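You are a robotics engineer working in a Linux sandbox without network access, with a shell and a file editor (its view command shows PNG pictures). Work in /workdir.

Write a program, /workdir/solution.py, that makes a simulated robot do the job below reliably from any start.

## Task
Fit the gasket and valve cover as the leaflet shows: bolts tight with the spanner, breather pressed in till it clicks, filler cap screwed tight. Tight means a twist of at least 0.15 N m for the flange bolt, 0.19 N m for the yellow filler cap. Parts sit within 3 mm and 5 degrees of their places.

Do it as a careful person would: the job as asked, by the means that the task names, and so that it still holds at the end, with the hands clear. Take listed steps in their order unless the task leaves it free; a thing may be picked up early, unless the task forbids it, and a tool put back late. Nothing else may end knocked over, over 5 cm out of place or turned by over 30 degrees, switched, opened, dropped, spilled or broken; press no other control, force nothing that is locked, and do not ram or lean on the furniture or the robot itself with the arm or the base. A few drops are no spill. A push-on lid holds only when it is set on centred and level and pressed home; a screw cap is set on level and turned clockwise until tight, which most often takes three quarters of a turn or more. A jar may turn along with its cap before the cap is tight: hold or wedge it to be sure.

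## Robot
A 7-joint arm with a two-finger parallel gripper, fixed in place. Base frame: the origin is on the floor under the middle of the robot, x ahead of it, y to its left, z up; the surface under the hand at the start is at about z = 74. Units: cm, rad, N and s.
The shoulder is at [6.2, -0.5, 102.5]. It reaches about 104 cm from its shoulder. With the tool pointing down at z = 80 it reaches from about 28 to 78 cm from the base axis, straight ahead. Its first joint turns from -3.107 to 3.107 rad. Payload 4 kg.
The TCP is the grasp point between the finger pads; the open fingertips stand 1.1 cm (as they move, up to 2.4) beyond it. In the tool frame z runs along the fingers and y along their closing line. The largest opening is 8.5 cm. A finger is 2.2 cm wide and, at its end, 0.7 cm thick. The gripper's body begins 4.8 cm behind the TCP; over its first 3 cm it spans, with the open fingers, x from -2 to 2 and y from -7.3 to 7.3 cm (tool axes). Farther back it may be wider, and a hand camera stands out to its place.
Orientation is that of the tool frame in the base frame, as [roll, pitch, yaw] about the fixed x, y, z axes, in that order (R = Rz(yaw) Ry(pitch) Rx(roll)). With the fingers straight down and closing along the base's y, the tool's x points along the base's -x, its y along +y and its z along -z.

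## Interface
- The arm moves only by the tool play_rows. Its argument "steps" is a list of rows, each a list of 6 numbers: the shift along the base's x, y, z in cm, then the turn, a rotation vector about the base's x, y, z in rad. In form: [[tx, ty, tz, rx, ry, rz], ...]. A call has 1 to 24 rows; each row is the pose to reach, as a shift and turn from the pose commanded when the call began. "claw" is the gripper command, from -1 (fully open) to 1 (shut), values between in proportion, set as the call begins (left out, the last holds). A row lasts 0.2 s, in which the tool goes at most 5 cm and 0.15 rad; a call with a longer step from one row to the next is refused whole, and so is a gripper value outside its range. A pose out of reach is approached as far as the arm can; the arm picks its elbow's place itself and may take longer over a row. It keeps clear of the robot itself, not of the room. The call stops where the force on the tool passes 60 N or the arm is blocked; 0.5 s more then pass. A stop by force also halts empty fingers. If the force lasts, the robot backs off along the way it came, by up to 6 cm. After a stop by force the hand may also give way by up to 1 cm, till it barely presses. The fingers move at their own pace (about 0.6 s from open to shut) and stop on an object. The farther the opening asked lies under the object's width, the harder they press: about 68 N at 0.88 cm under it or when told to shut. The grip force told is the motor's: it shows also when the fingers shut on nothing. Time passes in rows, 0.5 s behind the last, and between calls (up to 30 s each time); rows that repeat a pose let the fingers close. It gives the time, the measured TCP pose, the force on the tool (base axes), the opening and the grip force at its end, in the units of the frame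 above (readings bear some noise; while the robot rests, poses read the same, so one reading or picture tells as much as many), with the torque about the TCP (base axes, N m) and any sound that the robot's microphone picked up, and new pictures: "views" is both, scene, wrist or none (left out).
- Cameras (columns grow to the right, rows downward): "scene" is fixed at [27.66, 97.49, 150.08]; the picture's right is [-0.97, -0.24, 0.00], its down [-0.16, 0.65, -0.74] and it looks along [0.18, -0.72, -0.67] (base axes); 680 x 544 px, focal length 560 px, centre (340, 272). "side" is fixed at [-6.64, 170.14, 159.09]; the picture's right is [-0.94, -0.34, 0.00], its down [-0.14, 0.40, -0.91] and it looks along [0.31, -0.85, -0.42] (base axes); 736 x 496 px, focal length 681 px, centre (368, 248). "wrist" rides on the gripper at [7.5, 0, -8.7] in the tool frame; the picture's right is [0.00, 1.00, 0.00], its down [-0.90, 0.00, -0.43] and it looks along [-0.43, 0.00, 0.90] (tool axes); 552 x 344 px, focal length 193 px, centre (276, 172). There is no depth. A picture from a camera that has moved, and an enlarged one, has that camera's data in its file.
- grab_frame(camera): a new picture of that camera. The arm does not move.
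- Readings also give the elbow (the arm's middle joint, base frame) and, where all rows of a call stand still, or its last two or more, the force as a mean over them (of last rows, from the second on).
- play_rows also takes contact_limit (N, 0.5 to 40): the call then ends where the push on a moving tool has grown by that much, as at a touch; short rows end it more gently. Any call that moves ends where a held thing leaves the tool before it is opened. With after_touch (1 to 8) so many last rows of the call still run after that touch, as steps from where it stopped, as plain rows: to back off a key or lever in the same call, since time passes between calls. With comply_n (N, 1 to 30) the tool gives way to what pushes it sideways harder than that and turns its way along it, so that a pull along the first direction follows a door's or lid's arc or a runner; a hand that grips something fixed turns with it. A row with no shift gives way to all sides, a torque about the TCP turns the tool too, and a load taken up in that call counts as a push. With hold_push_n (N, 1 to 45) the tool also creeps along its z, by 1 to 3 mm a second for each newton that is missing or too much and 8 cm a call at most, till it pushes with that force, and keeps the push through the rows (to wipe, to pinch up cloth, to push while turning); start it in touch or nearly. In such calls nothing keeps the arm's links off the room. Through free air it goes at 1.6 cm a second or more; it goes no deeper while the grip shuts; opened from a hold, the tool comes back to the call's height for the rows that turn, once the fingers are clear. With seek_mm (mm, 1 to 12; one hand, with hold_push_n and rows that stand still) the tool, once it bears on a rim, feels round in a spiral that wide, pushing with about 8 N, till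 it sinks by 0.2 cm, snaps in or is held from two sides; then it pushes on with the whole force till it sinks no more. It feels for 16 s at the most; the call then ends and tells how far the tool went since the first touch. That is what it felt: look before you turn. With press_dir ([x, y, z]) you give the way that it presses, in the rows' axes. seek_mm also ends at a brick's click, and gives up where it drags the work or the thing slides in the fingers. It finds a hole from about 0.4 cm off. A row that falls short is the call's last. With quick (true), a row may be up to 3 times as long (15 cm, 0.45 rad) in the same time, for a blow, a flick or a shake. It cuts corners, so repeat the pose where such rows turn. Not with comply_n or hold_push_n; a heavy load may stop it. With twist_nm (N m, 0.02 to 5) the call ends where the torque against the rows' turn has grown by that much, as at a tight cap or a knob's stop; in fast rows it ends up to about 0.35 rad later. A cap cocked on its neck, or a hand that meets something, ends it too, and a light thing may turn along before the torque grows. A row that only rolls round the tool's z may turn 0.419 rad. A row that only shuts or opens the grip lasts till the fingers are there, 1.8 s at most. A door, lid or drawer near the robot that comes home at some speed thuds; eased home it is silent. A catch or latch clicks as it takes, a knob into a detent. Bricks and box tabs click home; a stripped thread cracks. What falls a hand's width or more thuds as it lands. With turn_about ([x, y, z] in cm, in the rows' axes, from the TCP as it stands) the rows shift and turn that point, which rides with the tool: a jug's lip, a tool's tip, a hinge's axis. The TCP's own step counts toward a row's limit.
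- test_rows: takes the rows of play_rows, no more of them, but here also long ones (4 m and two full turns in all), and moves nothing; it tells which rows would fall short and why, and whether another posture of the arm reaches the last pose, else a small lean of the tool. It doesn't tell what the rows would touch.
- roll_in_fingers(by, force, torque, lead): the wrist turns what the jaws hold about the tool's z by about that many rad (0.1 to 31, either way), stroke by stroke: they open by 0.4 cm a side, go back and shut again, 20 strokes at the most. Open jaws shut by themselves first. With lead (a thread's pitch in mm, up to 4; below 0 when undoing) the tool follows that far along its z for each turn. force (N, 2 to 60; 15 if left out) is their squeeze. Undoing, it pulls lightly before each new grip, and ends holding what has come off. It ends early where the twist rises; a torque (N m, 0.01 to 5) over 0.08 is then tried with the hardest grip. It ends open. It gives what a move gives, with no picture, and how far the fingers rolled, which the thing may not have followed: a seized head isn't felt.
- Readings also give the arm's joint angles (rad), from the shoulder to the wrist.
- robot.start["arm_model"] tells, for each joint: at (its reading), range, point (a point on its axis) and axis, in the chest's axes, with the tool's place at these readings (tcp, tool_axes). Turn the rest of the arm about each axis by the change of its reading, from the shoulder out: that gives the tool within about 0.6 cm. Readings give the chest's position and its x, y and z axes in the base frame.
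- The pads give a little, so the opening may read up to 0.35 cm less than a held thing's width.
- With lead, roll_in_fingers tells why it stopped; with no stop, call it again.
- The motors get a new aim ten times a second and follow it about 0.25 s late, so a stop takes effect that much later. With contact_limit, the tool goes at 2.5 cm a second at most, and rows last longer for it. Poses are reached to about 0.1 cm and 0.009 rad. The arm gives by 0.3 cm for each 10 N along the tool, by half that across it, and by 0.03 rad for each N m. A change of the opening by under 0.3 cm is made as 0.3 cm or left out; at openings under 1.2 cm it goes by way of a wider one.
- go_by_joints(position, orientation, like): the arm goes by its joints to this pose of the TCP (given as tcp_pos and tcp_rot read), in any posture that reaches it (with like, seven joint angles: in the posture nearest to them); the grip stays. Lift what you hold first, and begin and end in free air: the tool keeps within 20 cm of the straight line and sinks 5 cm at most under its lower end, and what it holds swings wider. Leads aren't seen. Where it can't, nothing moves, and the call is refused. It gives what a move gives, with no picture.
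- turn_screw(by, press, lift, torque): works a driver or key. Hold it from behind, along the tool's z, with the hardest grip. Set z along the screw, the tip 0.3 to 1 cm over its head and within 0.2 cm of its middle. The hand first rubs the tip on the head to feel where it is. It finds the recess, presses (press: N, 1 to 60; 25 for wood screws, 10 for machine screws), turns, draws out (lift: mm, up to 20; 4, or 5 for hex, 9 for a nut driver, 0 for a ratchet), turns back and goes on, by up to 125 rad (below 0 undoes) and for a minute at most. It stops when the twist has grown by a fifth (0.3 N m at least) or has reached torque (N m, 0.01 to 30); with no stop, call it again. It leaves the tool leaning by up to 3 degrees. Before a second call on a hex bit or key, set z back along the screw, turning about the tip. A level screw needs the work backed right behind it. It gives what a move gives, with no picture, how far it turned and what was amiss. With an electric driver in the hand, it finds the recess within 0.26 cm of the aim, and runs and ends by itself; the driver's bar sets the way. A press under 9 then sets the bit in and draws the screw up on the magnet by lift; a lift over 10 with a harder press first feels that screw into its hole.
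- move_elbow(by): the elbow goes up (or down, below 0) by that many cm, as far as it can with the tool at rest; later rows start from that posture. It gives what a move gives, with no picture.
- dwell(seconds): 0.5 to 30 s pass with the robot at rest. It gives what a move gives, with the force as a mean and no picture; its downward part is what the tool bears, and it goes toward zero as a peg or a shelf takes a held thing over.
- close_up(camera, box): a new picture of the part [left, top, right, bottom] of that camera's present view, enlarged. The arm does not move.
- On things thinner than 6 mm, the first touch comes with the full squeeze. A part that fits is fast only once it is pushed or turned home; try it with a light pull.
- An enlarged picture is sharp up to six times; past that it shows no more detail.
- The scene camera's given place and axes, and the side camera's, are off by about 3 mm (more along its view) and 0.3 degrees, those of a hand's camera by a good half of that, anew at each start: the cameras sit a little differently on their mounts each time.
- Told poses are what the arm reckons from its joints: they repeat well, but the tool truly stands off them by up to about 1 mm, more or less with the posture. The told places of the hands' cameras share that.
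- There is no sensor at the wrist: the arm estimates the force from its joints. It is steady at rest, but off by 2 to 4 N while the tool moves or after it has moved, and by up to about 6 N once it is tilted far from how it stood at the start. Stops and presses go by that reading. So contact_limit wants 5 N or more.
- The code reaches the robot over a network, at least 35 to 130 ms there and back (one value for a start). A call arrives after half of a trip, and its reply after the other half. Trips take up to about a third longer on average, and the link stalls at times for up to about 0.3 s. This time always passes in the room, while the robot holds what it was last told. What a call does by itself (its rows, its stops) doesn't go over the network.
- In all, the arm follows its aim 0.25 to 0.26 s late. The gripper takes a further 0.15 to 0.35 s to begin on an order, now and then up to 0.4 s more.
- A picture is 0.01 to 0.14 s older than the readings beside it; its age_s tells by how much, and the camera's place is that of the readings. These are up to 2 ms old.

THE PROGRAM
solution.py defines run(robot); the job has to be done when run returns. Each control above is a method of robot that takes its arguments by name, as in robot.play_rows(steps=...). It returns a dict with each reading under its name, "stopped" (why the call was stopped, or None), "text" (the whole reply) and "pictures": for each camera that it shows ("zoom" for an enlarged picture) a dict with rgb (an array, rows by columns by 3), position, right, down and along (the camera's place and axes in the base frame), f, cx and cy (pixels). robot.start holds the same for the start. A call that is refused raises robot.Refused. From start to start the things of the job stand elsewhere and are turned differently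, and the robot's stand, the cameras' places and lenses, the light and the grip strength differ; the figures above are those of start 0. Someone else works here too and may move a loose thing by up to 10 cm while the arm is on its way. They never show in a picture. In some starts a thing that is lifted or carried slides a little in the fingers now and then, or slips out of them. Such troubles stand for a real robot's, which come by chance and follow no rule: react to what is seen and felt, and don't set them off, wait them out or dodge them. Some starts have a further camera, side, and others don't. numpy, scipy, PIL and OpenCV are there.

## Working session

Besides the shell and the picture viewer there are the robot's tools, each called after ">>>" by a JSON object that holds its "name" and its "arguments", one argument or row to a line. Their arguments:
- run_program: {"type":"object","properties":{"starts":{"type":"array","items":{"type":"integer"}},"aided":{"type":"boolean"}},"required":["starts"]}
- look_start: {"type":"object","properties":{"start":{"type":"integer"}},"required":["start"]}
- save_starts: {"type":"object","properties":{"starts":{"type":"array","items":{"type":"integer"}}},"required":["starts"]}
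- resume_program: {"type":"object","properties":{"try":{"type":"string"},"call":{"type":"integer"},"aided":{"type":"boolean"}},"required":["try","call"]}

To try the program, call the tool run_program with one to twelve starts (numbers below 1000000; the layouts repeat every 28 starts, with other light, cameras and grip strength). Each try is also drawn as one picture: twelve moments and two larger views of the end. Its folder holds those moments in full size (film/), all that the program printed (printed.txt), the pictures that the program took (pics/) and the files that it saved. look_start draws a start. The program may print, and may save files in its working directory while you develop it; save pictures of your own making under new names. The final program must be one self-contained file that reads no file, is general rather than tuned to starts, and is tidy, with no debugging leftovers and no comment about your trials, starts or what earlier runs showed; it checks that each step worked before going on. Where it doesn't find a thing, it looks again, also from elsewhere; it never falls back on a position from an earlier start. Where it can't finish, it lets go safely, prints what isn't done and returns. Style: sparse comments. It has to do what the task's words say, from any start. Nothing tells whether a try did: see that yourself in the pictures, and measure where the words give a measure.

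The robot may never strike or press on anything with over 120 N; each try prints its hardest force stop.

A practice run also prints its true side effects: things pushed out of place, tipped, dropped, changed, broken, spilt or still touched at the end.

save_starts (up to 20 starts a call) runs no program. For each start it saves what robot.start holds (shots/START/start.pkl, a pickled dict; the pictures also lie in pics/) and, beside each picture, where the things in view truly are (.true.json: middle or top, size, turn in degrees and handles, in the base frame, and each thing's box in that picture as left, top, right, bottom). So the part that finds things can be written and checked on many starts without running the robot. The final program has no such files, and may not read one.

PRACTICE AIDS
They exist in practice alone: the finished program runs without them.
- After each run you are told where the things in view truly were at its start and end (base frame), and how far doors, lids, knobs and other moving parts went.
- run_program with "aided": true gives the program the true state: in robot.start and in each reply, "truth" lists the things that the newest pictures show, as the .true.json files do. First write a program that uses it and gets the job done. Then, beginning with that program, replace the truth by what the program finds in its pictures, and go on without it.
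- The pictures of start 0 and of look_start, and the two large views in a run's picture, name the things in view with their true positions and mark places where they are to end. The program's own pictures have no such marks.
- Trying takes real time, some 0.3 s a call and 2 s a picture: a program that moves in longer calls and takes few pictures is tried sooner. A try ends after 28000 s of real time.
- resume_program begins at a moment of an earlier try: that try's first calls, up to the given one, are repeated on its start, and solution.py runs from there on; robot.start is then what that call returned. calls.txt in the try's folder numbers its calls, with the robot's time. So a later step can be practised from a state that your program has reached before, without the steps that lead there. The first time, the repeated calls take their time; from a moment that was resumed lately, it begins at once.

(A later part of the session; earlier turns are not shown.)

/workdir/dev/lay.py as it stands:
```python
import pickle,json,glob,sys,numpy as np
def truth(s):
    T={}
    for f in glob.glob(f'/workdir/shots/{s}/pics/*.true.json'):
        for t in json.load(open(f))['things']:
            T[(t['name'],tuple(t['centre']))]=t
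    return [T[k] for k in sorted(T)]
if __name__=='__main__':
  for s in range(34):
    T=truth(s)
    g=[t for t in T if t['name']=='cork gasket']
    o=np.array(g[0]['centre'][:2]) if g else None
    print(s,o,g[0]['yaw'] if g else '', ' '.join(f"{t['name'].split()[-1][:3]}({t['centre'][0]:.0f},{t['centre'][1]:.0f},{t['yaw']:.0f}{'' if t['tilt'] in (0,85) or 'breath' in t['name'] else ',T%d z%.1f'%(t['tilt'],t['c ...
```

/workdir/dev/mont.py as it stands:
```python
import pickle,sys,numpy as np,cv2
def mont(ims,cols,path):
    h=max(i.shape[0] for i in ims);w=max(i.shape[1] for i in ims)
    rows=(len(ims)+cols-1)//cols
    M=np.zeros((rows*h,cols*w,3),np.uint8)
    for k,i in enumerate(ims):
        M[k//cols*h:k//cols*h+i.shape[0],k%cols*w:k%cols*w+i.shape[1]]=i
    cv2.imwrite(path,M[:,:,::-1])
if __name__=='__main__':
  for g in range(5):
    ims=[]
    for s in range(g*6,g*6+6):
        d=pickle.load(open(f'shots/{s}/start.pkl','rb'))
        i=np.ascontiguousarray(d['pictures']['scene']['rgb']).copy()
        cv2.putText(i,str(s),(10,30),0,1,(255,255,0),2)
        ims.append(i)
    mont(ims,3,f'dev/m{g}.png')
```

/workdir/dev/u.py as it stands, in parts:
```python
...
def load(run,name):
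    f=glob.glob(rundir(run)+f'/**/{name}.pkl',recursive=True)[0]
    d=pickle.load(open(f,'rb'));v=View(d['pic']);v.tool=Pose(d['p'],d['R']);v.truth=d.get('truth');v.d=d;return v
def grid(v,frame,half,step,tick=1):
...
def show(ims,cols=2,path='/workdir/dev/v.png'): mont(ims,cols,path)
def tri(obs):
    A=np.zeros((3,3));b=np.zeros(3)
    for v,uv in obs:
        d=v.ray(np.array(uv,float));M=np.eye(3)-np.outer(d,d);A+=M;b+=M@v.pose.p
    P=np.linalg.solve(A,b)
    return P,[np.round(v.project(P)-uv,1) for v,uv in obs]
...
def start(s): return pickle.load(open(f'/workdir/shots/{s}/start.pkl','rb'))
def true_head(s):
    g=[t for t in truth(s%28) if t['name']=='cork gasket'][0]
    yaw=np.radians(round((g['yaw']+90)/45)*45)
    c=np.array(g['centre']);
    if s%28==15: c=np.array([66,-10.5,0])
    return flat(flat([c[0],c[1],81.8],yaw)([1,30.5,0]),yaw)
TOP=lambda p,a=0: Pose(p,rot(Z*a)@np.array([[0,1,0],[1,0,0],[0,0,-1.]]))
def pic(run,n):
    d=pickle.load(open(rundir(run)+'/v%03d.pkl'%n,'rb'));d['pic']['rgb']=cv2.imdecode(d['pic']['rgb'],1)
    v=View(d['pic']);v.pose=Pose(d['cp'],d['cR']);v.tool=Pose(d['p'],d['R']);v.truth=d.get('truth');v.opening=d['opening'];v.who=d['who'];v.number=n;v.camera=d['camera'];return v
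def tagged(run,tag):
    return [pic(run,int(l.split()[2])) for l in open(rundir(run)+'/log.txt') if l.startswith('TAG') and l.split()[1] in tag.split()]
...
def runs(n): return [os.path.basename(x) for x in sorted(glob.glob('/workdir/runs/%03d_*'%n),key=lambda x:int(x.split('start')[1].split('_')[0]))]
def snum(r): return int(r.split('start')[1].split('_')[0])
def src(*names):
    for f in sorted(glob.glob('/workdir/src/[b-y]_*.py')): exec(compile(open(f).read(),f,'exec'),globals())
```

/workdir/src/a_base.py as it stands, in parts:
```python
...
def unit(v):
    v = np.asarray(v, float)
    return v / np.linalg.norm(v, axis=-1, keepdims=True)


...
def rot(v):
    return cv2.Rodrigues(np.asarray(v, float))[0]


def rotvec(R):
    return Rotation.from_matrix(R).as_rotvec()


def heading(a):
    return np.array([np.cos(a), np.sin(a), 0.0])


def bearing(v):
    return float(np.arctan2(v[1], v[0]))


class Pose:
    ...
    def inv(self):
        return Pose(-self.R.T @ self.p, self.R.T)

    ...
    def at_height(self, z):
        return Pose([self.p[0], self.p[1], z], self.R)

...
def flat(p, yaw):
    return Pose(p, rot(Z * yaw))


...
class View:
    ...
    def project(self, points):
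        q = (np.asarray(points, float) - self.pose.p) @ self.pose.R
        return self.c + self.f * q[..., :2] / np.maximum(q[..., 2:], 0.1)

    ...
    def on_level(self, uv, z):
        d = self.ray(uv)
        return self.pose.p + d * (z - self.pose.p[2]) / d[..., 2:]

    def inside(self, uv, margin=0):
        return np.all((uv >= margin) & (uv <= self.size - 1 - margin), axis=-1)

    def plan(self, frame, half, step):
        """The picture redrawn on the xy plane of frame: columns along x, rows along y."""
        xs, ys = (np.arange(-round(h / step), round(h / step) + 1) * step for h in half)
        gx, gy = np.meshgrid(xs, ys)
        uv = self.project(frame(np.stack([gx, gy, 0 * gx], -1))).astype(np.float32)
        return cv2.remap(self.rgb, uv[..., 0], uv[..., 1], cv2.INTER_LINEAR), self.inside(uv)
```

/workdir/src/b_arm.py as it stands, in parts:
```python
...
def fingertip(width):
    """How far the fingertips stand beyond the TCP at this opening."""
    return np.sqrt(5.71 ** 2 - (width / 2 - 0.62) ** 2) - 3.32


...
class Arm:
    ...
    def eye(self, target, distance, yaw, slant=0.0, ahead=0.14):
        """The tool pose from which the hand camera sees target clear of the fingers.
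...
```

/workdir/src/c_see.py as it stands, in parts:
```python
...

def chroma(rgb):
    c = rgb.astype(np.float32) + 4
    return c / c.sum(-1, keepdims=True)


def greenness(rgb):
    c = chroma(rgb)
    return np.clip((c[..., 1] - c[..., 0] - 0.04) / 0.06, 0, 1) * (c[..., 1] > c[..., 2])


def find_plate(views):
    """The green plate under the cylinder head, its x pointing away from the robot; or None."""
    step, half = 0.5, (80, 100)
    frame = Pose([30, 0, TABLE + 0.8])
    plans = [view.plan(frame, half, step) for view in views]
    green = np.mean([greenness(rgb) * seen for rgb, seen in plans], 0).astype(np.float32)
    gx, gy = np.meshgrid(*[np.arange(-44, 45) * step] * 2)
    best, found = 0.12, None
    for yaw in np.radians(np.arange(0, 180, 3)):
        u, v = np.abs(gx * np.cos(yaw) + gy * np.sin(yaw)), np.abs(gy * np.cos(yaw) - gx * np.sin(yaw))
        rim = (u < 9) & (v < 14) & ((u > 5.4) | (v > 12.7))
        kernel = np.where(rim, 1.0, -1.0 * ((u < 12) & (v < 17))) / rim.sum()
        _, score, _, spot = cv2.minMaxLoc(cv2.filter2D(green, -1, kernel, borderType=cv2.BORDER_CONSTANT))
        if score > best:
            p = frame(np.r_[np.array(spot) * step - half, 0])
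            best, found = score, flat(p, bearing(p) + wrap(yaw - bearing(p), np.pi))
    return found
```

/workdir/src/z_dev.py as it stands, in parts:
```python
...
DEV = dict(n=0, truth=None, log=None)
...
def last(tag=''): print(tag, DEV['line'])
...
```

View /workdir/dev/v.png

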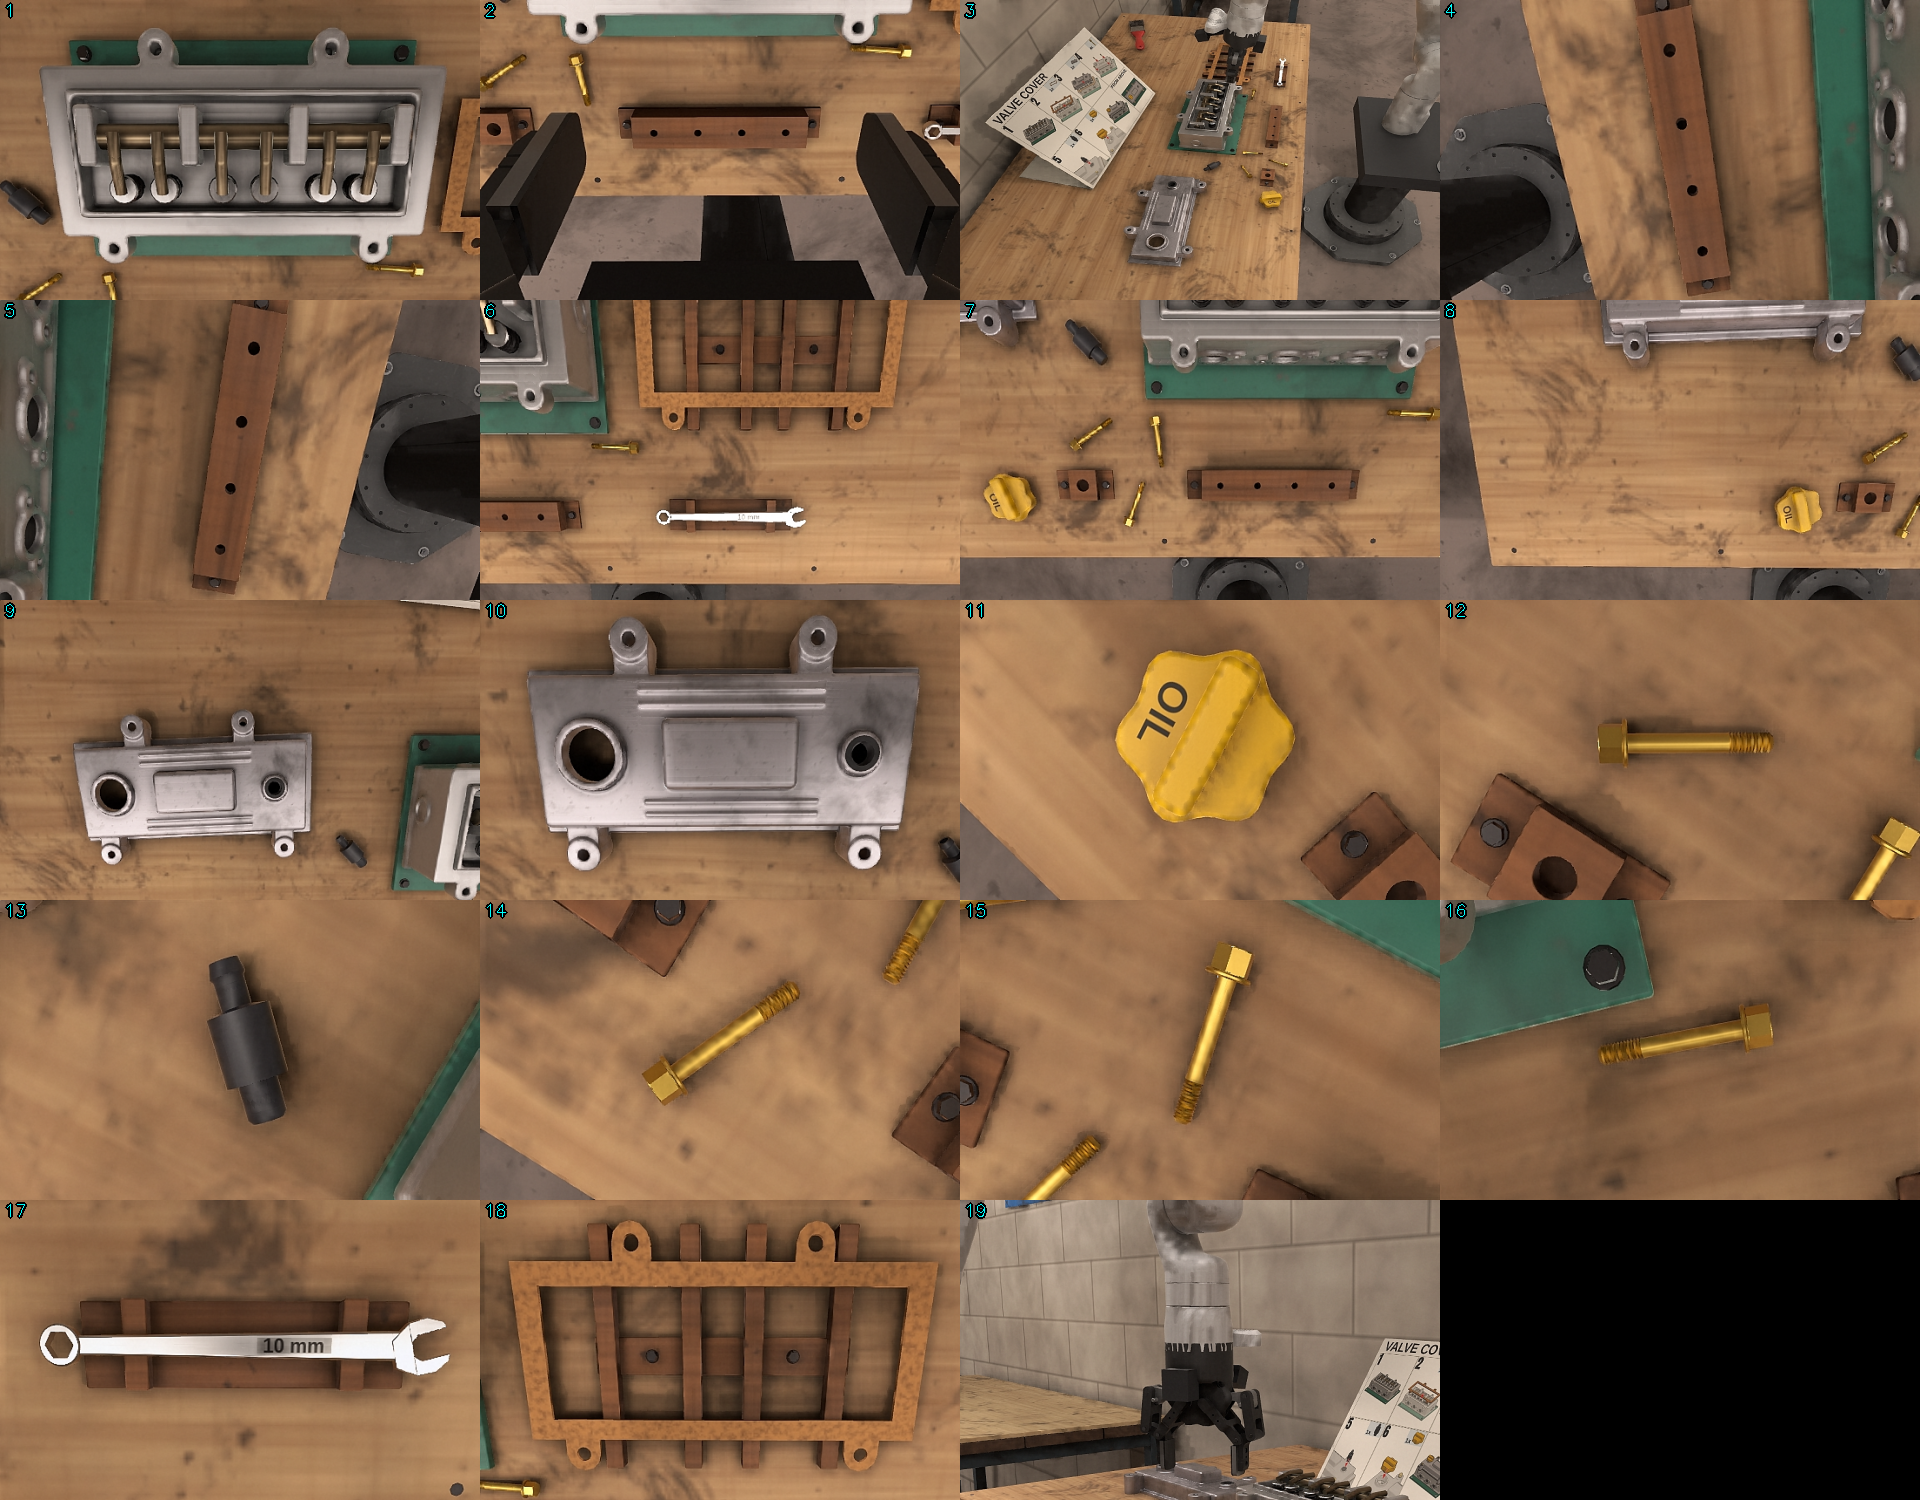

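```bash
cd /workdir && python3 - <<'E'
exec(open('dev/u.py').read())
r='006_start16';k=552/480
c=pic(r,10);c2=pic(r,9)
P=lambda x,y,ox,oy:((x-ox)*k,(y-oy)*344/300)
for n,a,b in (('far L',(628,638),(131,726)),('far R',(817,637),(243,721)),('near L',(583,855),(111,855)),('near R',(864,853),(284,847)),('filler',(590,751),(111,793)),('grommet',(861,752),(274,787)),('boss c',(665,718),(154,771)),('top c',(528,675),(75,745))):
    print(n,tri([(c,P(*a,480,600)),(c2,P(*b,0,600))]))
b4,b5,b7=pic(r,4),pic(r,5),pic(r,7)
print('block',tri([(b4,P(1669,50,1440,0)),(b5,P(220,549,0,300)),(b7,P(1220,485,960,300))]),tri([(b4,P(1702,251,1440,0)),(b5,P(254,348,0,300)),(b7,P(1332,485,960,300))]))
cs=load(4,'cover_side');c0=load(4,'cover0')
Q=lambda x,y:(x-736,y-496);W=lambda x,y:(x-1104,y-688)
for n,a,b in (('hole',(996,598),(1519,690)),('hole',(839,919),(1180,762)),('hole',(1259,828),(1341,969)),('hole',(1305,645),(1497,943)),('filler',(1149,590),(1519,821)),('grommet',(1045,876),(1244,878)),('top corner',(1281,566),(1586,897)),('top corner',(1058,570),(1569,725)),('flange',(1311,607),(1596,898))):
    print(n,tri([(cs,Q(*a)),(c0,W(*b))]))
im1=grid(c,TOP([60.2,42.3,77.8],np.radians(2)),(14,8),.025)
s=pic(r,17);im2=grid(s,TOP([39.5,-22,76.1],0),(9,2),.016,.5)
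b=pic(r,12);d=b.on_level(P(1598,743,1440,600),74.7)-b.on_level(P(1772,743,1440,600),74.3)
im3=grid(b,Pose([44.9,24.8,74.5],rot(Z*bearing(d))@np.diag([1,-1,-1])),(2.8,1.3),.01,.5)
b=pic(r,13);d=b.on_level(P(224,958,0,900),74.95)-b.on_level(P(268,1122,0,900),74.95)
im4=grid(b,Pose([53.2,24.4,74.95],rot(Z*bearing(d))@np.diag([1,-1,-1])),(2.8,1.3),.01,.5)
w=1120
show([np.vstack([im1[:,:w],im2[:,:w],np.hstack([im3,im4])[:,:w]])],1)
E
```

```text
far L (array([66.633, 47.994, 77.747]), [array([-0.5, -0.3]), array([0.3, 0.1])])
far R (array([67.097, 36.903, 77.43 ]), [array([-0., -0.]), array([0., 0.])])
near L (array([53.679, 51.327, 78.274]), [array([0. , 0.3]), array([-0. , -0.2])])
near R (array([54.342, 32.448, 77.729]), [array([ 0. , -0.1]), array([0., 0.])])
filler (array([60.305, 50.066, 79.563]), [array([-0.7, -0.4]), array([0.4, 0.2])])
grommet (array([60.771, 33.749, 78.39 ]), [array([-0., -0.]), array([0., 0.])])
boss c (array([62.336, 45.759, 78.853]), [array([-1.1, -1.2]), array([0.7, 0.7])])
top c (array([65.083, 55.571, 74.003]), [array([1.7, 0.2]), array([-1., -0.])])
block (array([39.602, 10.997, 76.411]), [array([0.6, 1.7]), array([-1.5,  0.8]), array([-0.2,  1.1])]) (array([39.574, -1.153, 76.236]), [array([0.3, 1.5]), array([-1.8,  0.8]), array([-0.5,  0.9])])
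hole (array([67.52 , 56.352, 77.393]), [array([2.6, 0.3]), array([-0.7, -2.5])])
hole (array([60.496, 73.858, 77.294]), [array([-1.3, -0.2]), array([0.7, 0.8])])
hole (array([50.16 , 65.335, 77.313]), [array([-1.3,  0.3]), array([0.4, 0.6])])
hole (array([54.299, 55.182, 77.415]), [array([ 0.1, -0. ]), array([-0. , -0.1])])
filler (array([61.485, 55.021, 78.252]), [array([-3.9,  0.4]), array([1.1, 2.7])])
grommet (array([55.026, 70.574, 77.99 ]), [array([-4.9,  0. ]), array([2.1, 2.4])])
top corner (array([58.365, 50.202, 77.21 ]), [array([ 0.4, -0.2]), array([-0.1, -0.3])])
top corner (array([66.701, 53.499, 77.202]), [array([2.4, 0.1]), array([-0.5, -2.1])])
flange (array([58.079, 48.982, 74.503]), [array([-2.1,  0.8]), array([0.6, 1.2])])
```

View /workdir/dev/v.png

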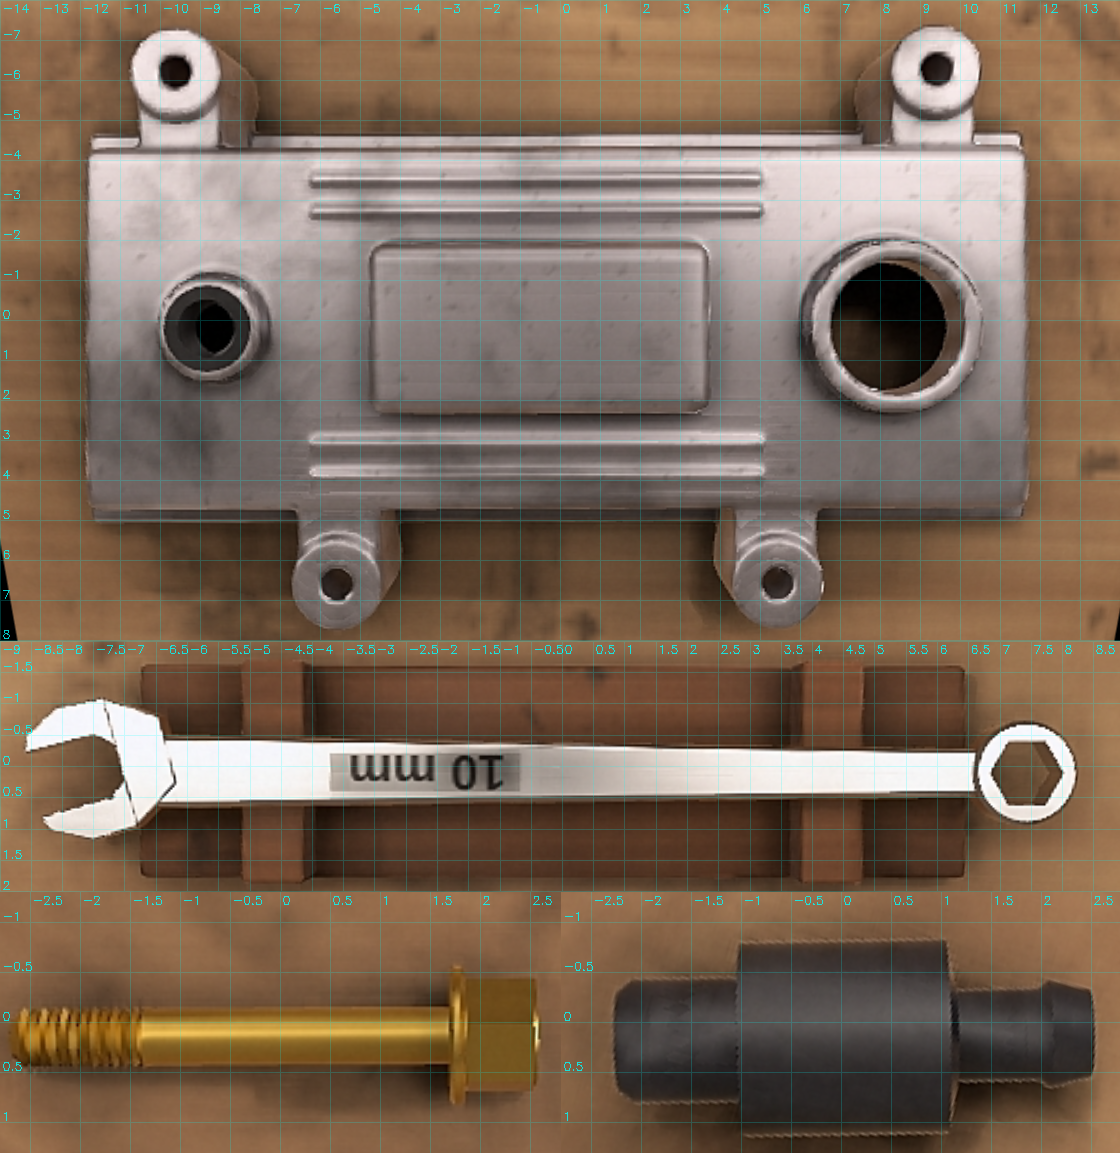

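```bash
cd /workdir && cat > src/c_fit.py <<'E'


# ---------------------------------------------------------------- fitting shapes to pictures

def circle(centre, radius, n=32, axis=2):
    a = np.arange(n) * 2 * np.pi / n
    return np.roll(np.column_stack([np.cos(a), np.sin(a), 0 * a]), axis + 1, 1) * radius + centre


def cuboid(low, high, bevel=0.0):
    corners = np.stack(np.meshgrid(*zip(low, high)), -1).reshape(-1, 3).astype(float)
    if not bevel:
        return corners
    inward = np.sign(corners.mean(0) - corners) * bevel
    outs = unit([[1, 0, 0], [0, 1, 0], [0, 0, 1], [1, 1, 0], [1, 0, 1], [0, 1, 1], [1, 1, 1]])
    return np.vstack([corners + inward * (1 - out) for out in outs])


def post(x, y, profile, n=32):
    """An upright solid of revolution from (height, radius) pairs."""
    return np.vstack([circle([x, y, z], r, n) for z, r in profile])


def rod(profile, n=32):
    """A solid of revolution round x from (x, radius) pairs."""
    return np.vstack([circle([x, 0, 0], r, n, 0) for x, r in profile])


class Shape:
    """Convex pieces that stand out by cue, and the rims of holes that stand out by rim_cue."""

    def __init__(self, pieces=(), cue=None, rims=(), rim_cue=None):
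        self.pieces, self.cue, self.rims, self.rim_cue = list(pieces), cue, list(rims), rim_cue
        self.points = np.vstack(self.pieces + self.rims)

    def placed(self, pose):
        return [pose(piece) for piece in self.pieces]


def shadow(view, pieces, grow=0):
    """The part of the picture that convex pieces cover."""
    mask = np.zeros(view.rgb.shape[:2], np.uint8)
    for piece in pieces:
        uv = np.clip(view.project(piece), -2e4, 2e4)
        cv2.fillConvexPoly(mask, cv2.convexHull(np.round(uv * 16).astype(np.int32)), 1, shift=4)
    return cv2.dilate(mask, np.ones((2 * grow + 1,) * 2, np.uint8)) > 0


def sample(image, uv):
    """Values of a picture at a grid of places, which has two axes before the last."""
    uv = uv.astype(np.float32)
    return cv2.remap(image, uv[..., 0], uv[..., 1], cv2.INTER_LINEAR, borderMode=cv2.BORDER_REPLICATE)


def lookup(mask, uv):
    at = np.clip(np.round(uv), 0, np.array(mask.shape[1::-1]) - 1).astype(int)
    return mask[at[..., 1], at[..., 0]]


def outline(view, pose, pieces):
    """Points on the outline of the pieces, and the outward normals in the picture."""
    points, normals = [], []
    for piece in pieces:
        uv = view.project(pose(piece))
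        loop = cv2.convexHull(uv.astype(np.float32), returnPoints=False)[:, 0]
        loop = np.r_[loop, loop[0]]
        sides = np.diff(uv[loop], axis=0)
        run = np.r_[0, np.cumsum(np.linalg.norm(sides, axis=1) + 1e-9)]
        n = int(np.clip(run[-1] / 4, 14, 300))
        at = (np.arange(n) + 0.5) * run[-1] / n
        points.append(np.column_stack([np.interp(at, run, piece[loop, k]) for k in range(3)]))
        normals.append(unit(sides[np.searchsorted(run, at) - 1][:, ::-1] * [1, -1] + 1e-9))
    points, normals = np.vstack(points), np.vstack(normals)
    uv, body = view.project(pose(points)), shadow(view, [pose(piece) for piece in pieces])
    keep = view.inside(uv, 2) & ~lookup(body, uv + 2 * normals) & ~lookup(body, uv + 4 * normals)
    return points[keep], normals[keep]


class Edges:
    """Where a picture shows an edge near each outline point."""

    def __init__(self, view, image, pose, pieces, reach, hidden):
        points, normals = outline(view, pose, pieces)
        keep = ~lookup(hidden, view.project(pose(points)))
        self.view, self.points, self.normals = view, points[keep], normals[keep]
        self.found, self.weight, self.scale = np.zeros((0, 2)), np.zeros(0), 1.0
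        if not keep.any():
            return
        world = pose(self.points)
        uv = view.project(world)
        self.scale = view.f / np.median((world - view.pose.p) @ view.pose.R[:, 2])
        span = float(np.clip(reach * self.scale, 2.5, 60))
        along = np.arange(-np.ceil(span) - 1.5, np.ceil(span) + 2, 0.5)
        line = uv[:, None] + along[:, None] * self.normals[:, None]
        side = self.normals[:, None, ::-1] * [1, -1]
        profile = sum(sample(image, line + k * side) for k in (-1.5, -0.5, 0.5, 1.5)) / 4
        fall = profile[:, :-4] + profile[:, 1:-3] - profile[:, 3:-1] - profile[:, 4:]
        fall = (np.linalg.norm(fall, axis=2) if fall.ndim == 3 else fall) / 2
        along = along[2:-2]
        peak = (fall[:, 1:-1] >= fall[:, :-2]) & (fall[:, 1:-1] > fall[:, 2:])
        liking = peak * np.sqrt(np.maximum(fall[:, 1:-1], 0)) * np.exp(-0.4 * (along[1:-1] / span) ** 2)
        rows, best = np.arange(len(uv)), liking.argmax(1) + 1
        a, b, c = (fall[rows, best + k] for k in (-1, 0, 1))
        offset = along[best] + np.clip(0.25 * (c - a) / np.maximum(2 * b - a - c, 1e-6), -0.5, 0.5)
        self.found = uv + offset[:, None] * self.normals
        self.weight = np.clip(b, 0, 1) ** 2 * (liking.max(1) > 0)

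    def misses(self, pose):
        return np.sum((self.view.project(pose(self.points)) - self.found) * self.normals, 1)


def nudge(x):
    return Pose(x[:3], rot(x[3:]))


class Fit:
    """The pose of a shape in some views; freedom is how far it may be off along and round its own axes.

    quality is the share of the outline that lies on an edge.
    """

    def __init__(self, views, shape, guess, freedom, reach=0.5, hiding=()):
        freedom = np.array(freedom, float)
        free = np.flatnonzero(freedom)
        layers = []
        for view in views:
            hidden = shadow(view, list(hiding) + finger_pieces(view.opening, view.tool), 4)
            if shape.cue is finger_cue:
                hidden[:] = False
            layers += [(view, cue(view.rgb).astype(np.float32), pieces, hidden)
                       for cue, pieces in ((shape.cue, shape.pieces), (shape.rim_cue, shape.rims)) if cue]
        x = np.zeros(6)
        for r in np.geomspace(reach, min(reach, 0.05), 6):
            self.edges = [Edges(view, image, guess * nudge(x), pieces, r, hidden)
                          for view, image, pieces, hidden in layers]
            weight = np.concatenate([e.weight for e in self.edges])
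            spread = np.concatenate([np.full(len(e.weight), max(0.3 * r * e.scale, 0.5)) for e in self.edges])
            for _ in range(4):
                miss = self.misses(guess * nudge(x)) / spread
                J = np.column_stack([(self.misses(guess * nudge(x + 1e-4 * np.eye(6)[k])) / spread - miss) / 1e-4
                                     for k in free])
                w = 0.25 * weight / (1 + miss ** 2 / 2) ** 2
                stiff = freedom[free] ** -2.0
                x[free] -= np.linalg.solve(J.T @ (w[:, None] * J) + np.diag(stiff), J.T @ (w * miss) + stiff * x[free])
        self.pose = guess * nudge(x)
        on_edge = (np.abs(self.misses(self.pose)) < 2 * spread) & (weight > 0.25)
        self.quality = on_edge.sum() / max(len(on_edge), 20)
        dev_fit(self, views)  # DEV

    def misses(self, pose):
        return np.concatenate([e.misses(pose) for e in self.edges])
E
cat > dev/col.py <<'E'
exec(open('/workdir/dev/u.py').read())
for r in runs(6):
    out=[]
    for tag in ('bolt','valve','cap','cover','gasket','head','block'):
        v=tagged(r,tag)[0]
        t=[t for t in v.truth if tag in t['name']]
        c=v.rgb[168:177,272:281].reshape(-1,3)
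        if tag=='gasket':
            c=np.array([v.rgb[int(y),int(x)] for x,y in v.project(flat(t[0]['centre'],np.radians(t[0]['yaw']))([[k,4.7,.15] for k in range(-10,10)]))])
        out.append(f"{tag} {np.median(c,0).astype(int)} bg{np.median(v.rgb.reshape(-1,3),0).astype(int)}")
    print(r,' '.join(out))
E
python3 dev/col.py
python3 - <<'E'
exec(open('/workdir/dev/u.py').read())
for s in range(0,40,2):
    H=true_head(s).at_height(74);d=start(s);o=[]
    for k in ('wrist','scene'):
        v=View(d['pictures'][k]);im,ok=v.plan(H*Pose([-12,0,0]),(12,55),.5)
        m=np.median(im[ok],0);o.append(f'{m.astype(int)} {m/m.sum()}')
    print(s,*o)
E
```

```text
006_start1 bolt [168 136  55] bg[204 165 131] valve [84 85 88] bg[172 139 103] cap [252 211  79] bg[183 149 103] cover [161 160 164] bg[158 131 104] gasket [195 143  87] bg[164 130  87] head [80 69 51] bg[160 138 105] block [149 106  79] bg[156 125  94]
006_start6 bolt [229 198  96] bg[178 142 105] valve [67 66 69] bg[197 157 120] cap [234 193  70] bg[142 115  80] cover [148 143 145] bg[163 136 109] gasket [173 124  74] bg[148 114  75] head [119 117 117] bg[152 134 104] block [133  91  65] bg[152 114  80]
006_start9 bolt [151 108  62] bg[190 147 101] valve [93 89 87] bg[205 158 113] cap [244 204  83] bg[174 138  90] cover [133 125 120] bg[137 106  78] gasket [191 132  76] bg[160 119  76] head [111 107 100] bg[160 136 100] block [130  87  60] bg[154 111  77]
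006_start16 bolt [136  94  46] bg[149 108  75] valve [91 86 84] bg[147 108  78] cap [226 171  63] bg[164 120  80] cover [127 116 114] bg[135 106  81] gasket [164 107  63] bg[134  96  62] head [85 79 75] bg[121  99  72] block [108  70  48] bg[113  89  70]
006_start18 bolt [141  99  31] bg[173 124  86] valve [65 59 57] bg[160 116  82] cap [238 178  58] bg[171 124  82] cover [148 133 129] bg[155 119  89] gasket [199 130  74] bg[167 117  74] head [112 100  91] bg[168 131  94] block [131  84  60] bg[152 108  76]
006_start21 bolt [106  70  32] bg[156 112  81] valve [51 46 48] bg[144 104  78] cap [213 157  60] bg[157 113  78] cover [137 123 124] bg[150 115  89] gasket [164 106  63] bg[139  97  63] head [115 105 103] bg[141 107  81] block [118  76  57] bg[139 100  74]
0 [139 106  73] [0.437 0.333 0.23 ] [140 107  77] [0.432 0.33  0.238]
2 [174 123  81] [0.46  0.325 0.214] [154 119  82] [0.434 0.335 0.231]
4 [216 170 123] [0.424 0.334 0.242] [188 150 110] [0.42  0.335 0.246]
6 [171 138 103] [0.415 0.335 0.25 ] [197 152 114] [0.425 0.328 0.246]
8 [151 116  81] [0.434 0.333 0.233] [168 127  87] [0.44  0.332 0.228]
10 [173 132  90] [0.438 0.334 0.228] [161 124  84] [0.436 0.336 0.228]
12 [198 158 117] [0.419 0.334 0.247] [189 148 107] [0.426 0.333 0.241]
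14 [165 120  86] [0.445 0.323 0.232] [158 112  78] [0.454 0.322 0.224]
16 [165 123  86] [0.441 0.329 0.23 ] [156 116  79] [0.444 0.33  0.225]
18 [177 131  90] [0.445 0.329 0.226] [178 135  95] [0.436 0.331 0.233]
20 [180 138  98] [0.433 0.332 0.236] [173 136  97] [0.426 0.335 0.239]
22 [159 124  91] [0.425 0.332 0.243] [159 124  90] [0.426 0.332 0.241]
24 [151 113  81] [0.438 0.328 0.235] [149 117  87] [0.422 0.331 0.246]
26 [154 114  79] [0.444 0.329 0.228] [146 114  82] [0.427 0.333 0.24 ]
28 [187 147 113] [0.418 0.329 0.253] [172 132  99] [0.427 0.328 0.246]
30 [148 111  78] [0.439 0.329 0.231] [150 108  73] [0.453 0.326 0.221]
32 [164 126  92] [0.429 0.33  0.241] [141 105  75] [0.439 0.327 0.234]
34 [200 155 115] [0.426 0.33  0.245] [177 136  97] [0.432 0.332 0.237]
36 [154 121  87] [0.425 0.334 0.24 ] [185 144 105] [0.426 0.332 0.242]
38 [156 126  99] [0.409 0.331 0.26 ] [132 113  90] [0.394 0.337 0.269]
```

```bash
cd /workdir && git init -q 2>/dev/null; mv src/c_see.py src/e_see.py && cat > src/d_parts.py <<'E'


# ---------------------------------------------------------------- how the things look

BENCH_COLOUR = np.array([0.430, 0.333, 0.237])


def ramp(x, zero, one):
    return np.clip((x - zero) / (one - zero), 0, 1)


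def hues(rgb):
    """Logarithms of red over green and of green over blue."""
    c = np.log(cv2.GaussianBlur(rgb.astype(np.float32), (0, 0), 0.6) + 3)
    return c[..., 0] - c[..., 1], c[..., 1] - c[..., 2]


def brightness(rgb):
    level = cv2.GaussianBlur(rgb.astype(np.float32).mean(-1), (0, 0), 0.5)
    return level / (np.percentile(level[::4, ::4], 75) + 1)


def green_cue(rgb):
    u, v = hues(rgb)
    return ramp(u, -0.12, -0.35) * (v > -0.05)


def yellow_cue(rgb):
    u, v = hues(rgb)
    return ramp(1 - 1.5 * np.exp(-v), 0.0, 0.3) * ramp(v - 1.3 * u, 0.02, 0.2)


def grey_cue(rgb):
    u, v = hues(rgb)
    return ramp(np.abs(u) + np.abs(v), 0.5, 0.15)


def metal_cue(rgb):
    return grey_cue(rgb) * ramp(brightness(rgb), 0.25, 0.5)


def black_cue(rgb):
    return grey_cue(rgb) * ramp(brightness(rgb), 0.95, 0.65)


def cork_cue(rgb):
    u, v = hues(rgb)
    return ramp(u + v, 0.66, 0.82) * ramp(v - u, 0.0, 0.1) * ramp(v - u, 0.5, 0.35)


def hole_cue(rgb):
    return -1.2 * np.log(brightness(rgb) + 0.35)


def finger_cue(rgb):
    return 2.0 * np.dstack(hues(rgb) + (0.5 * np.log(brightness(rgb) + 0.5),))


def any_edge(rgb):
    return 3.5 * np.dstack(hues(rgb) + (np.log(brightness(rgb) + 0.4),))


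# ---------------------------------------------------------------- the things' shapes, in cm

def finger_pieces(width, pose):
    h, tip, pieces = width / 2, fingertip(width), []
    arc = np.linspace(0, np.pi / 2, 5)
    edge = [(s * (0.65 + 0.45 * np.cos(a)), tip - 0.45 + 0.45 * np.sin(a)) for s in (-1, 1) for a in arc]
    edge += [(-1.1, tip - 3.75), (1.1, tip - 3.75)]
    for side in (np.array([1, -1, 1]), np.ones(3)):
        pieces += [side * [(x, y, z) for x, z in edge for y in (h, h + 0.65)],
                   side * np.vstack([cuboid((-0.75, h + 0.6, tip - 4), (0.75, h + 1.3, tip - 1.2)),
                                     cuboid((-0.75, h + 0.6, tip - 4), (0.75, h + 1.1, tip - 0.65))]),
                   side * cuboid((-1.4, h + 0.1, tip - 6.5), (1.4, h + 3.3, tip - 4.2)),
                   side * cuboid((-2.0, h + 0.1, tip - 8.0), (2.0, h + 1.4, tip - 3.8))]
    return [pose(piece) for piece in pieces]


BOLT_HOLES = np.array([[-6.4, 9.5], [6.4, -5.5], [-6.4, -9.5], [6.4, 5.5]])


def ears(low, high, radius=1.15):
    return [np.vstack([post(x, y, [(low, radius), (high, radius)], 24),
                       cuboid((0.7 * x, y - 0.95, low), (x, y + 0.95, high))]) for x, y in BOLT_HOLES]


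HEAD_HEIGHT = 7.8
HEAD = Shape([cuboid((-5.4, -12.9, -6.5), (5.4, 12.9, 0), 0.2)] + ears(-2.0, -0.1, 1.12), metal_cue,
             [circle([x, y, -0.1], 0.37) for x, y in BOLT_HOLES], hole_cue)

GASKET_THICK = 0.3
GASKET = Shape([cuboid((-5.4, -12.9, 0), (-4.05, 12.9, 0.3)) * s for s in ([1, 1, 1], [-1, 1, 1])]
               + [cuboid((-5.4, 11.35, 0), (5.4, 12.9, 0.3)) * s for s in ([1, 1, 1], [1, -1, 1])]
               + ears(0, 0.3, 1.17), any_edge)

BOSS_HEIGHT = 3.6
FILLER = np.array([0.0, 8.1, 4.4])
GROMMET = np.array([0.0, -8.6, 4.1])
COVER = Shape([cuboid((-4.55, -11.8, 0), (4.55, 11.8, 3.4), 0.2), cuboid((-5.4, -12.9, 0), (5.4, 12.9, 0.5), 0.15),
               cuboid((-2, -4.3, 3), (2, 3.7, 5.4), 0.2), post(*FILLER[:2], [(3, 2.1), (FILLER[2], 2.05)])]
              + ears(0, BOSS_HEIGHT - 0.05, 1.12), metal_cue,
              [circle([x, y, BOSS_HEIGHT - 0.05], 0.39) for x, y in BOLT_HOLES] + [circle(GROMMET, 1.03)], hole_cue)

# A bolt's x runs from the underside of its flange to its tip, the breather's from its shoulder down its spigot.
BOLT = Shape([rod([(-0.83, 0.55), (-0.1, 0.55)]), rod([(-0.13, 0.7), (0, 0.7)]),
              rod([(0, 0.29), (4.2, 0.29), (4.3, 0.22)])], yellow_cue)
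BREATHER = Shape([rod([(-2.0, 0.95), (0, 0.95)]), rod([(0, 0.6), (1.05, 0.6), (1.2, 0.48)]),
                  rod([(-3.0, 0.45), (-2.0, 0.45)]), rod([(-3.4, 0.42), (-2.95, 0.52)])], black_cue)

CAP_RIM = np.array([(2.38 + 0.2 * np.cos(6 * a)) * heading(a) for a in np.radians(np.arange(-30, 31, 6))] + [(0, 0, 0)])
CAP = Shape([np.vstack([CAP_RIM + Z * 1.05, CAP_RIM + Z * 2.1]) @ rot(Z * k * np.pi / 3) for k in range(6)]
            + [cuboid((-2.2, -0.6, 2), (2.2, 0.6, 3.4), 0.2), post(0, 0, [(0, 1.5), (1, 1.5)])], yellow_cue)

BLOCK = Shape(rims=[circle([0, y, 0], 0.35) for y in (-6, -2, 2, 6)], rim_cue=hole_cue)
E
python3 - <<'E'
import re
s=open('/workdir/src/e_see.py').read()
s=s[:s.index('def chroma')]+s[s.index('def find_plate'):]
s=s.replace('greenness','green_cue')
s+='''

def calibrate(finger_fits, block_fits):
    """The hand camera's true place against its told one, and the pose of the block that it saw."""
    block = block_fits[0].pose
    wobble = np.array([0.03] * 3 + [0.0008] * 3)
    prior = np.r_[[0.2] * 3, [0.004] * 3, 1, 1, 0.3, 1e-4, 1e-4, 0.1, np.tile(wobble, len(block_fits))]

    def misses(x):
        x = x * prior
        poses = [f.edges[0].view.tool for f in finger_fits]
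        poses += [block * nudge(x[6:12]) * nudge(d) for d in x[12:].reshape(-1, 6)]
        out = [x / prior]
        for fit, pose in zip(finger_fits + block_fits, poses):
            for e in fit.edges:
                moved = e.view.pose * (e.view.told * nudge(x[:6])).inv() * pose
                good = np.sqrt(e.weight) * (np.abs(e.misses(fit.pose)) < 1.5)
                out.append(e.misses(moved) * good * 6 / np.sqrt(len(good) + 20))
        return np.concatenate(out)

    x = least_squares(misses, np.zeros(len(prior)), diff_step=1e-4, method="lm").x * prior
    return nudge(x[:6]), block * nudge(x[6:12])
'''
open('/workdir/src/e_see.py','w').write(s)
s=open('/workdir/src/z_dev.py').read()
s+='''
def dev_fit(fit, views):
    import os
    DEV['f'] = DEV.get('f', 0) + 1
    rec = [(getattr(e.view, 'number', 0), e.view.project(fit.pose(e.points)).astype(np.float32), e.found.astype(np.float32), e.weight.astype(np.float32)) for e in fit.edges]
    pickle.dump((rec, fit.quality, fit.pose.p, fit.pose.R), open('fits.pkl', 'ab'))
'''
open('/workdir/src/z_dev.py','w').write(s)
E
cat >> dev/u.py <<'E'
def dev_fit(*a): pass
def dev_log(*a): pass
def say(*a): print(*[np.round(x,3) if isinstance(x,(np.ndarray,float)) else x for x in a])
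def draw(fits,v=None,k=2):
    if not isinstance(fits,list): fits=[fits]
    v=v or fits[0].edges[0].view
    im=cv2.resize(v.rgb,None,fx=k,fy=k,interpolation=cv2.INTER_CUBIC)
    for f in fits:
      for e in f.edges:
        if e.view is not v: continue
        for p,q,w in zip(v.project(f.pose(e.points)),e.found,e.weight):
            good=w>.25 and np.linalg.norm(p-q)<1.5
            cv2.circle(im,tuple(np.round(((p+.5)*k-.5)*16).astype(int).tolist()),16,(0,255,0) if good else (255,0,0),-1,cv2.LINE_AA,4)
    return im
_g={}
def gains(run,cam='wrist'):
    if (run,cam) not in _g:
        H=true_head(snum(run)).at_height(74)
        v=tagged(run,'survey' if cam=='wrist' else 'scene')[-1 if cam!='wrist' else 2];im,ok=v.plan(H*Pose([-10,0,0]),(14,60),.5);m=np.median(im[ok],0)
        _g[run,cam]=np.array([.43,.333,.237])/(m/m.sum())
    return _g[run,cam]
def bal(run,tag):
    vs=tagged(run,tag)
    for v in vs: v.rgb=np.clip(v.rgb*gains(run,v.camera),0,255).astype(np.uint8)
    return vs
def x6(P): return np.r_[P.p*10,rotvec(P.R)*1000].round(1)
E
cat > dev/cal.py <<'E'
exec(open('/workdir/dev/u.py').read());src()
import time
ims=[]
for r in runs(6):
    H=true_head(snum(r));t=time.time()
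    v=bal(r,'fingers')[0]
    F=Fit([v],Shape(finger_pieces(v.opening,Pose())[0:2]+finger_pieces(v.opening,Pose())[4:6],finger_cue),v.tool,[.3]*3+[.005]*3,.4)
    bf=[Fit([b],BLOCK,H*Pose([-17.5,0,-5.5]),[1,1,.3,0,0,.05],.6) for b in bal(r,'block')]
    c,K=calibrate([F],bf);c2,K2=calibrate([],bf)
    print(r,'fing',x6(v.tool.inv()*F.pose),round(F.quality,2),[round(b.quality,2) for b in bf],time.time()-t)
    print('   corr',x6(c),'block',x6(H.inv()*K));print('   nofi',x6(c2),'block',x6(H.inv()*K2))
    h=bal(r,'head')[0];h.pose=h.told*c
    f=Fit([h],HEAD,H,[1,1,.3,0,0,.05],1);print('   head',x6(H.inv()*f.pose),f.quality)
    if len(ims)<6: ims+=[draw(F,k=1.5),draw(f,k=1.5)]
show(ims,2)
E
python3 dev/cal.py
```

```text
006_start1 fing [-1.4 -0.9  1.3 -0.5 -0.   1.5] 0.38 [np.float64(0.75), np.float64(0.64), np.float64(0.66)] 0.20650649070739746
   corr [ 1.  -0.9 -1.7 -1.2 -1.6 -2.2] block [-174.5    0.2  -55.     0.    -0.    -1.3]
   nofi [ 0.5 -0.7 -0.4  0.7 -0.6 -0.2] block [-174.6    0.3  -56.2    0.    -0.    -2.9]
   head [ 1.1  0.3  2.7  0.   0.  -2. ] 0.5
006_start6 fing [ 1.1 -2.2 -1.6  1.1  0.  -0.8] 0.22 [np.float64(0.4), np.float64(0.46), np.float64(0.5)] 0.18788719177246094
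   corr [ 2.   0.2  1.8 -0.6  3.9  3.8] block [-174.5   -1.   -55.     0.     0.     3.6]
   nofi [ 3.   0.2  0.  -2.3  1.3  0.4] block [-174.4   -1.1  -53.5    0.     0.     5.8]
   head [ 1.8 -1.   3.2  0.   0.   1.8] 0.48184019370460046
006_start9 fing [ 3.3 -1.1 -5.7 -2.  -0.5  2.2] 0.15 [np.float64(0.25), np.float64(0.39), np.float64(0.27)] 0.1773524284362793
   corr [ 0.8  0.6  6.3  0.4  1.2 -1.8] block [-175.4   -0.6  -56.9    0.     0.     0.2]
   nofi [ 0.4  1.5  1.  -2.3  2.   0.6] block [-175.3   -0.6  -52.3   -0.     0.    -1.2]
   head [ 0.4 -0.4  2.6  0.   0.  -1. ] 0.48426150121065376
006_start16 fing [ 1.6  0.6 -3.6  1.2 -1.1 -0.2] 0.64 [np.float64(0.93), np.float64(0.96)] 0.1526050567626953
   corr [-0.7  0.1  3.8  2.   1.1  1.2] block [-174.6   -0.3  -54.9    0.     0.    -2.3]
   nofi [-0.2  0.4  0.3 -0.6 -0.2 -0.1] block [-174.6   -0.3  -51.7    0.     0.    -1.6]
   head [ 1.5 -0.7  3.6  0.   0.  -0.9] 0.5569007263922519
006_start18 fing [ 2.4 -2.6 -2.9  1.2 -1.3 -0. ] 0.68 [np.float64(1.0), np.float64(0.96), np.float64(0.93)] 0.20688676834106445
   corr [ 2.4  1.1  3.6  2.2  1.1 -0.4] block [-175.5   -0.7  -55.6   -0.    -0.    -0.3]
   nofi [ 2.   1.3  0.4 -0.6  2.3  0.7] block [-175.4   -0.6  -52.6   -0.    -0.    -0.9]
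   head [ 0.1 -0.8  2.4  0.   0.  -0.9] 0.5326876513317191
006_start21 fing [-0.  -1.7  1.5  1.5 -1.1  0.3] 0.57 [np.float64(0.97), np.float64(0.91), np.float64(0.88)] 0.1958906650543213
   corr [ 1.6  0.5 -1.3 -0.9  1.5  0.3] block [-175.5   -0.2  -55.8    0.     0.    -0.5]
   nofi [ 1.5  0.1 -0.1 -0.8  1.6  0.5] block [-175.5   -0.2  -57.     0.     0.    -0.6]
   head [ 0.1 -0.   2.2  0.   0.  -1.5] 0.5217391304347826
```

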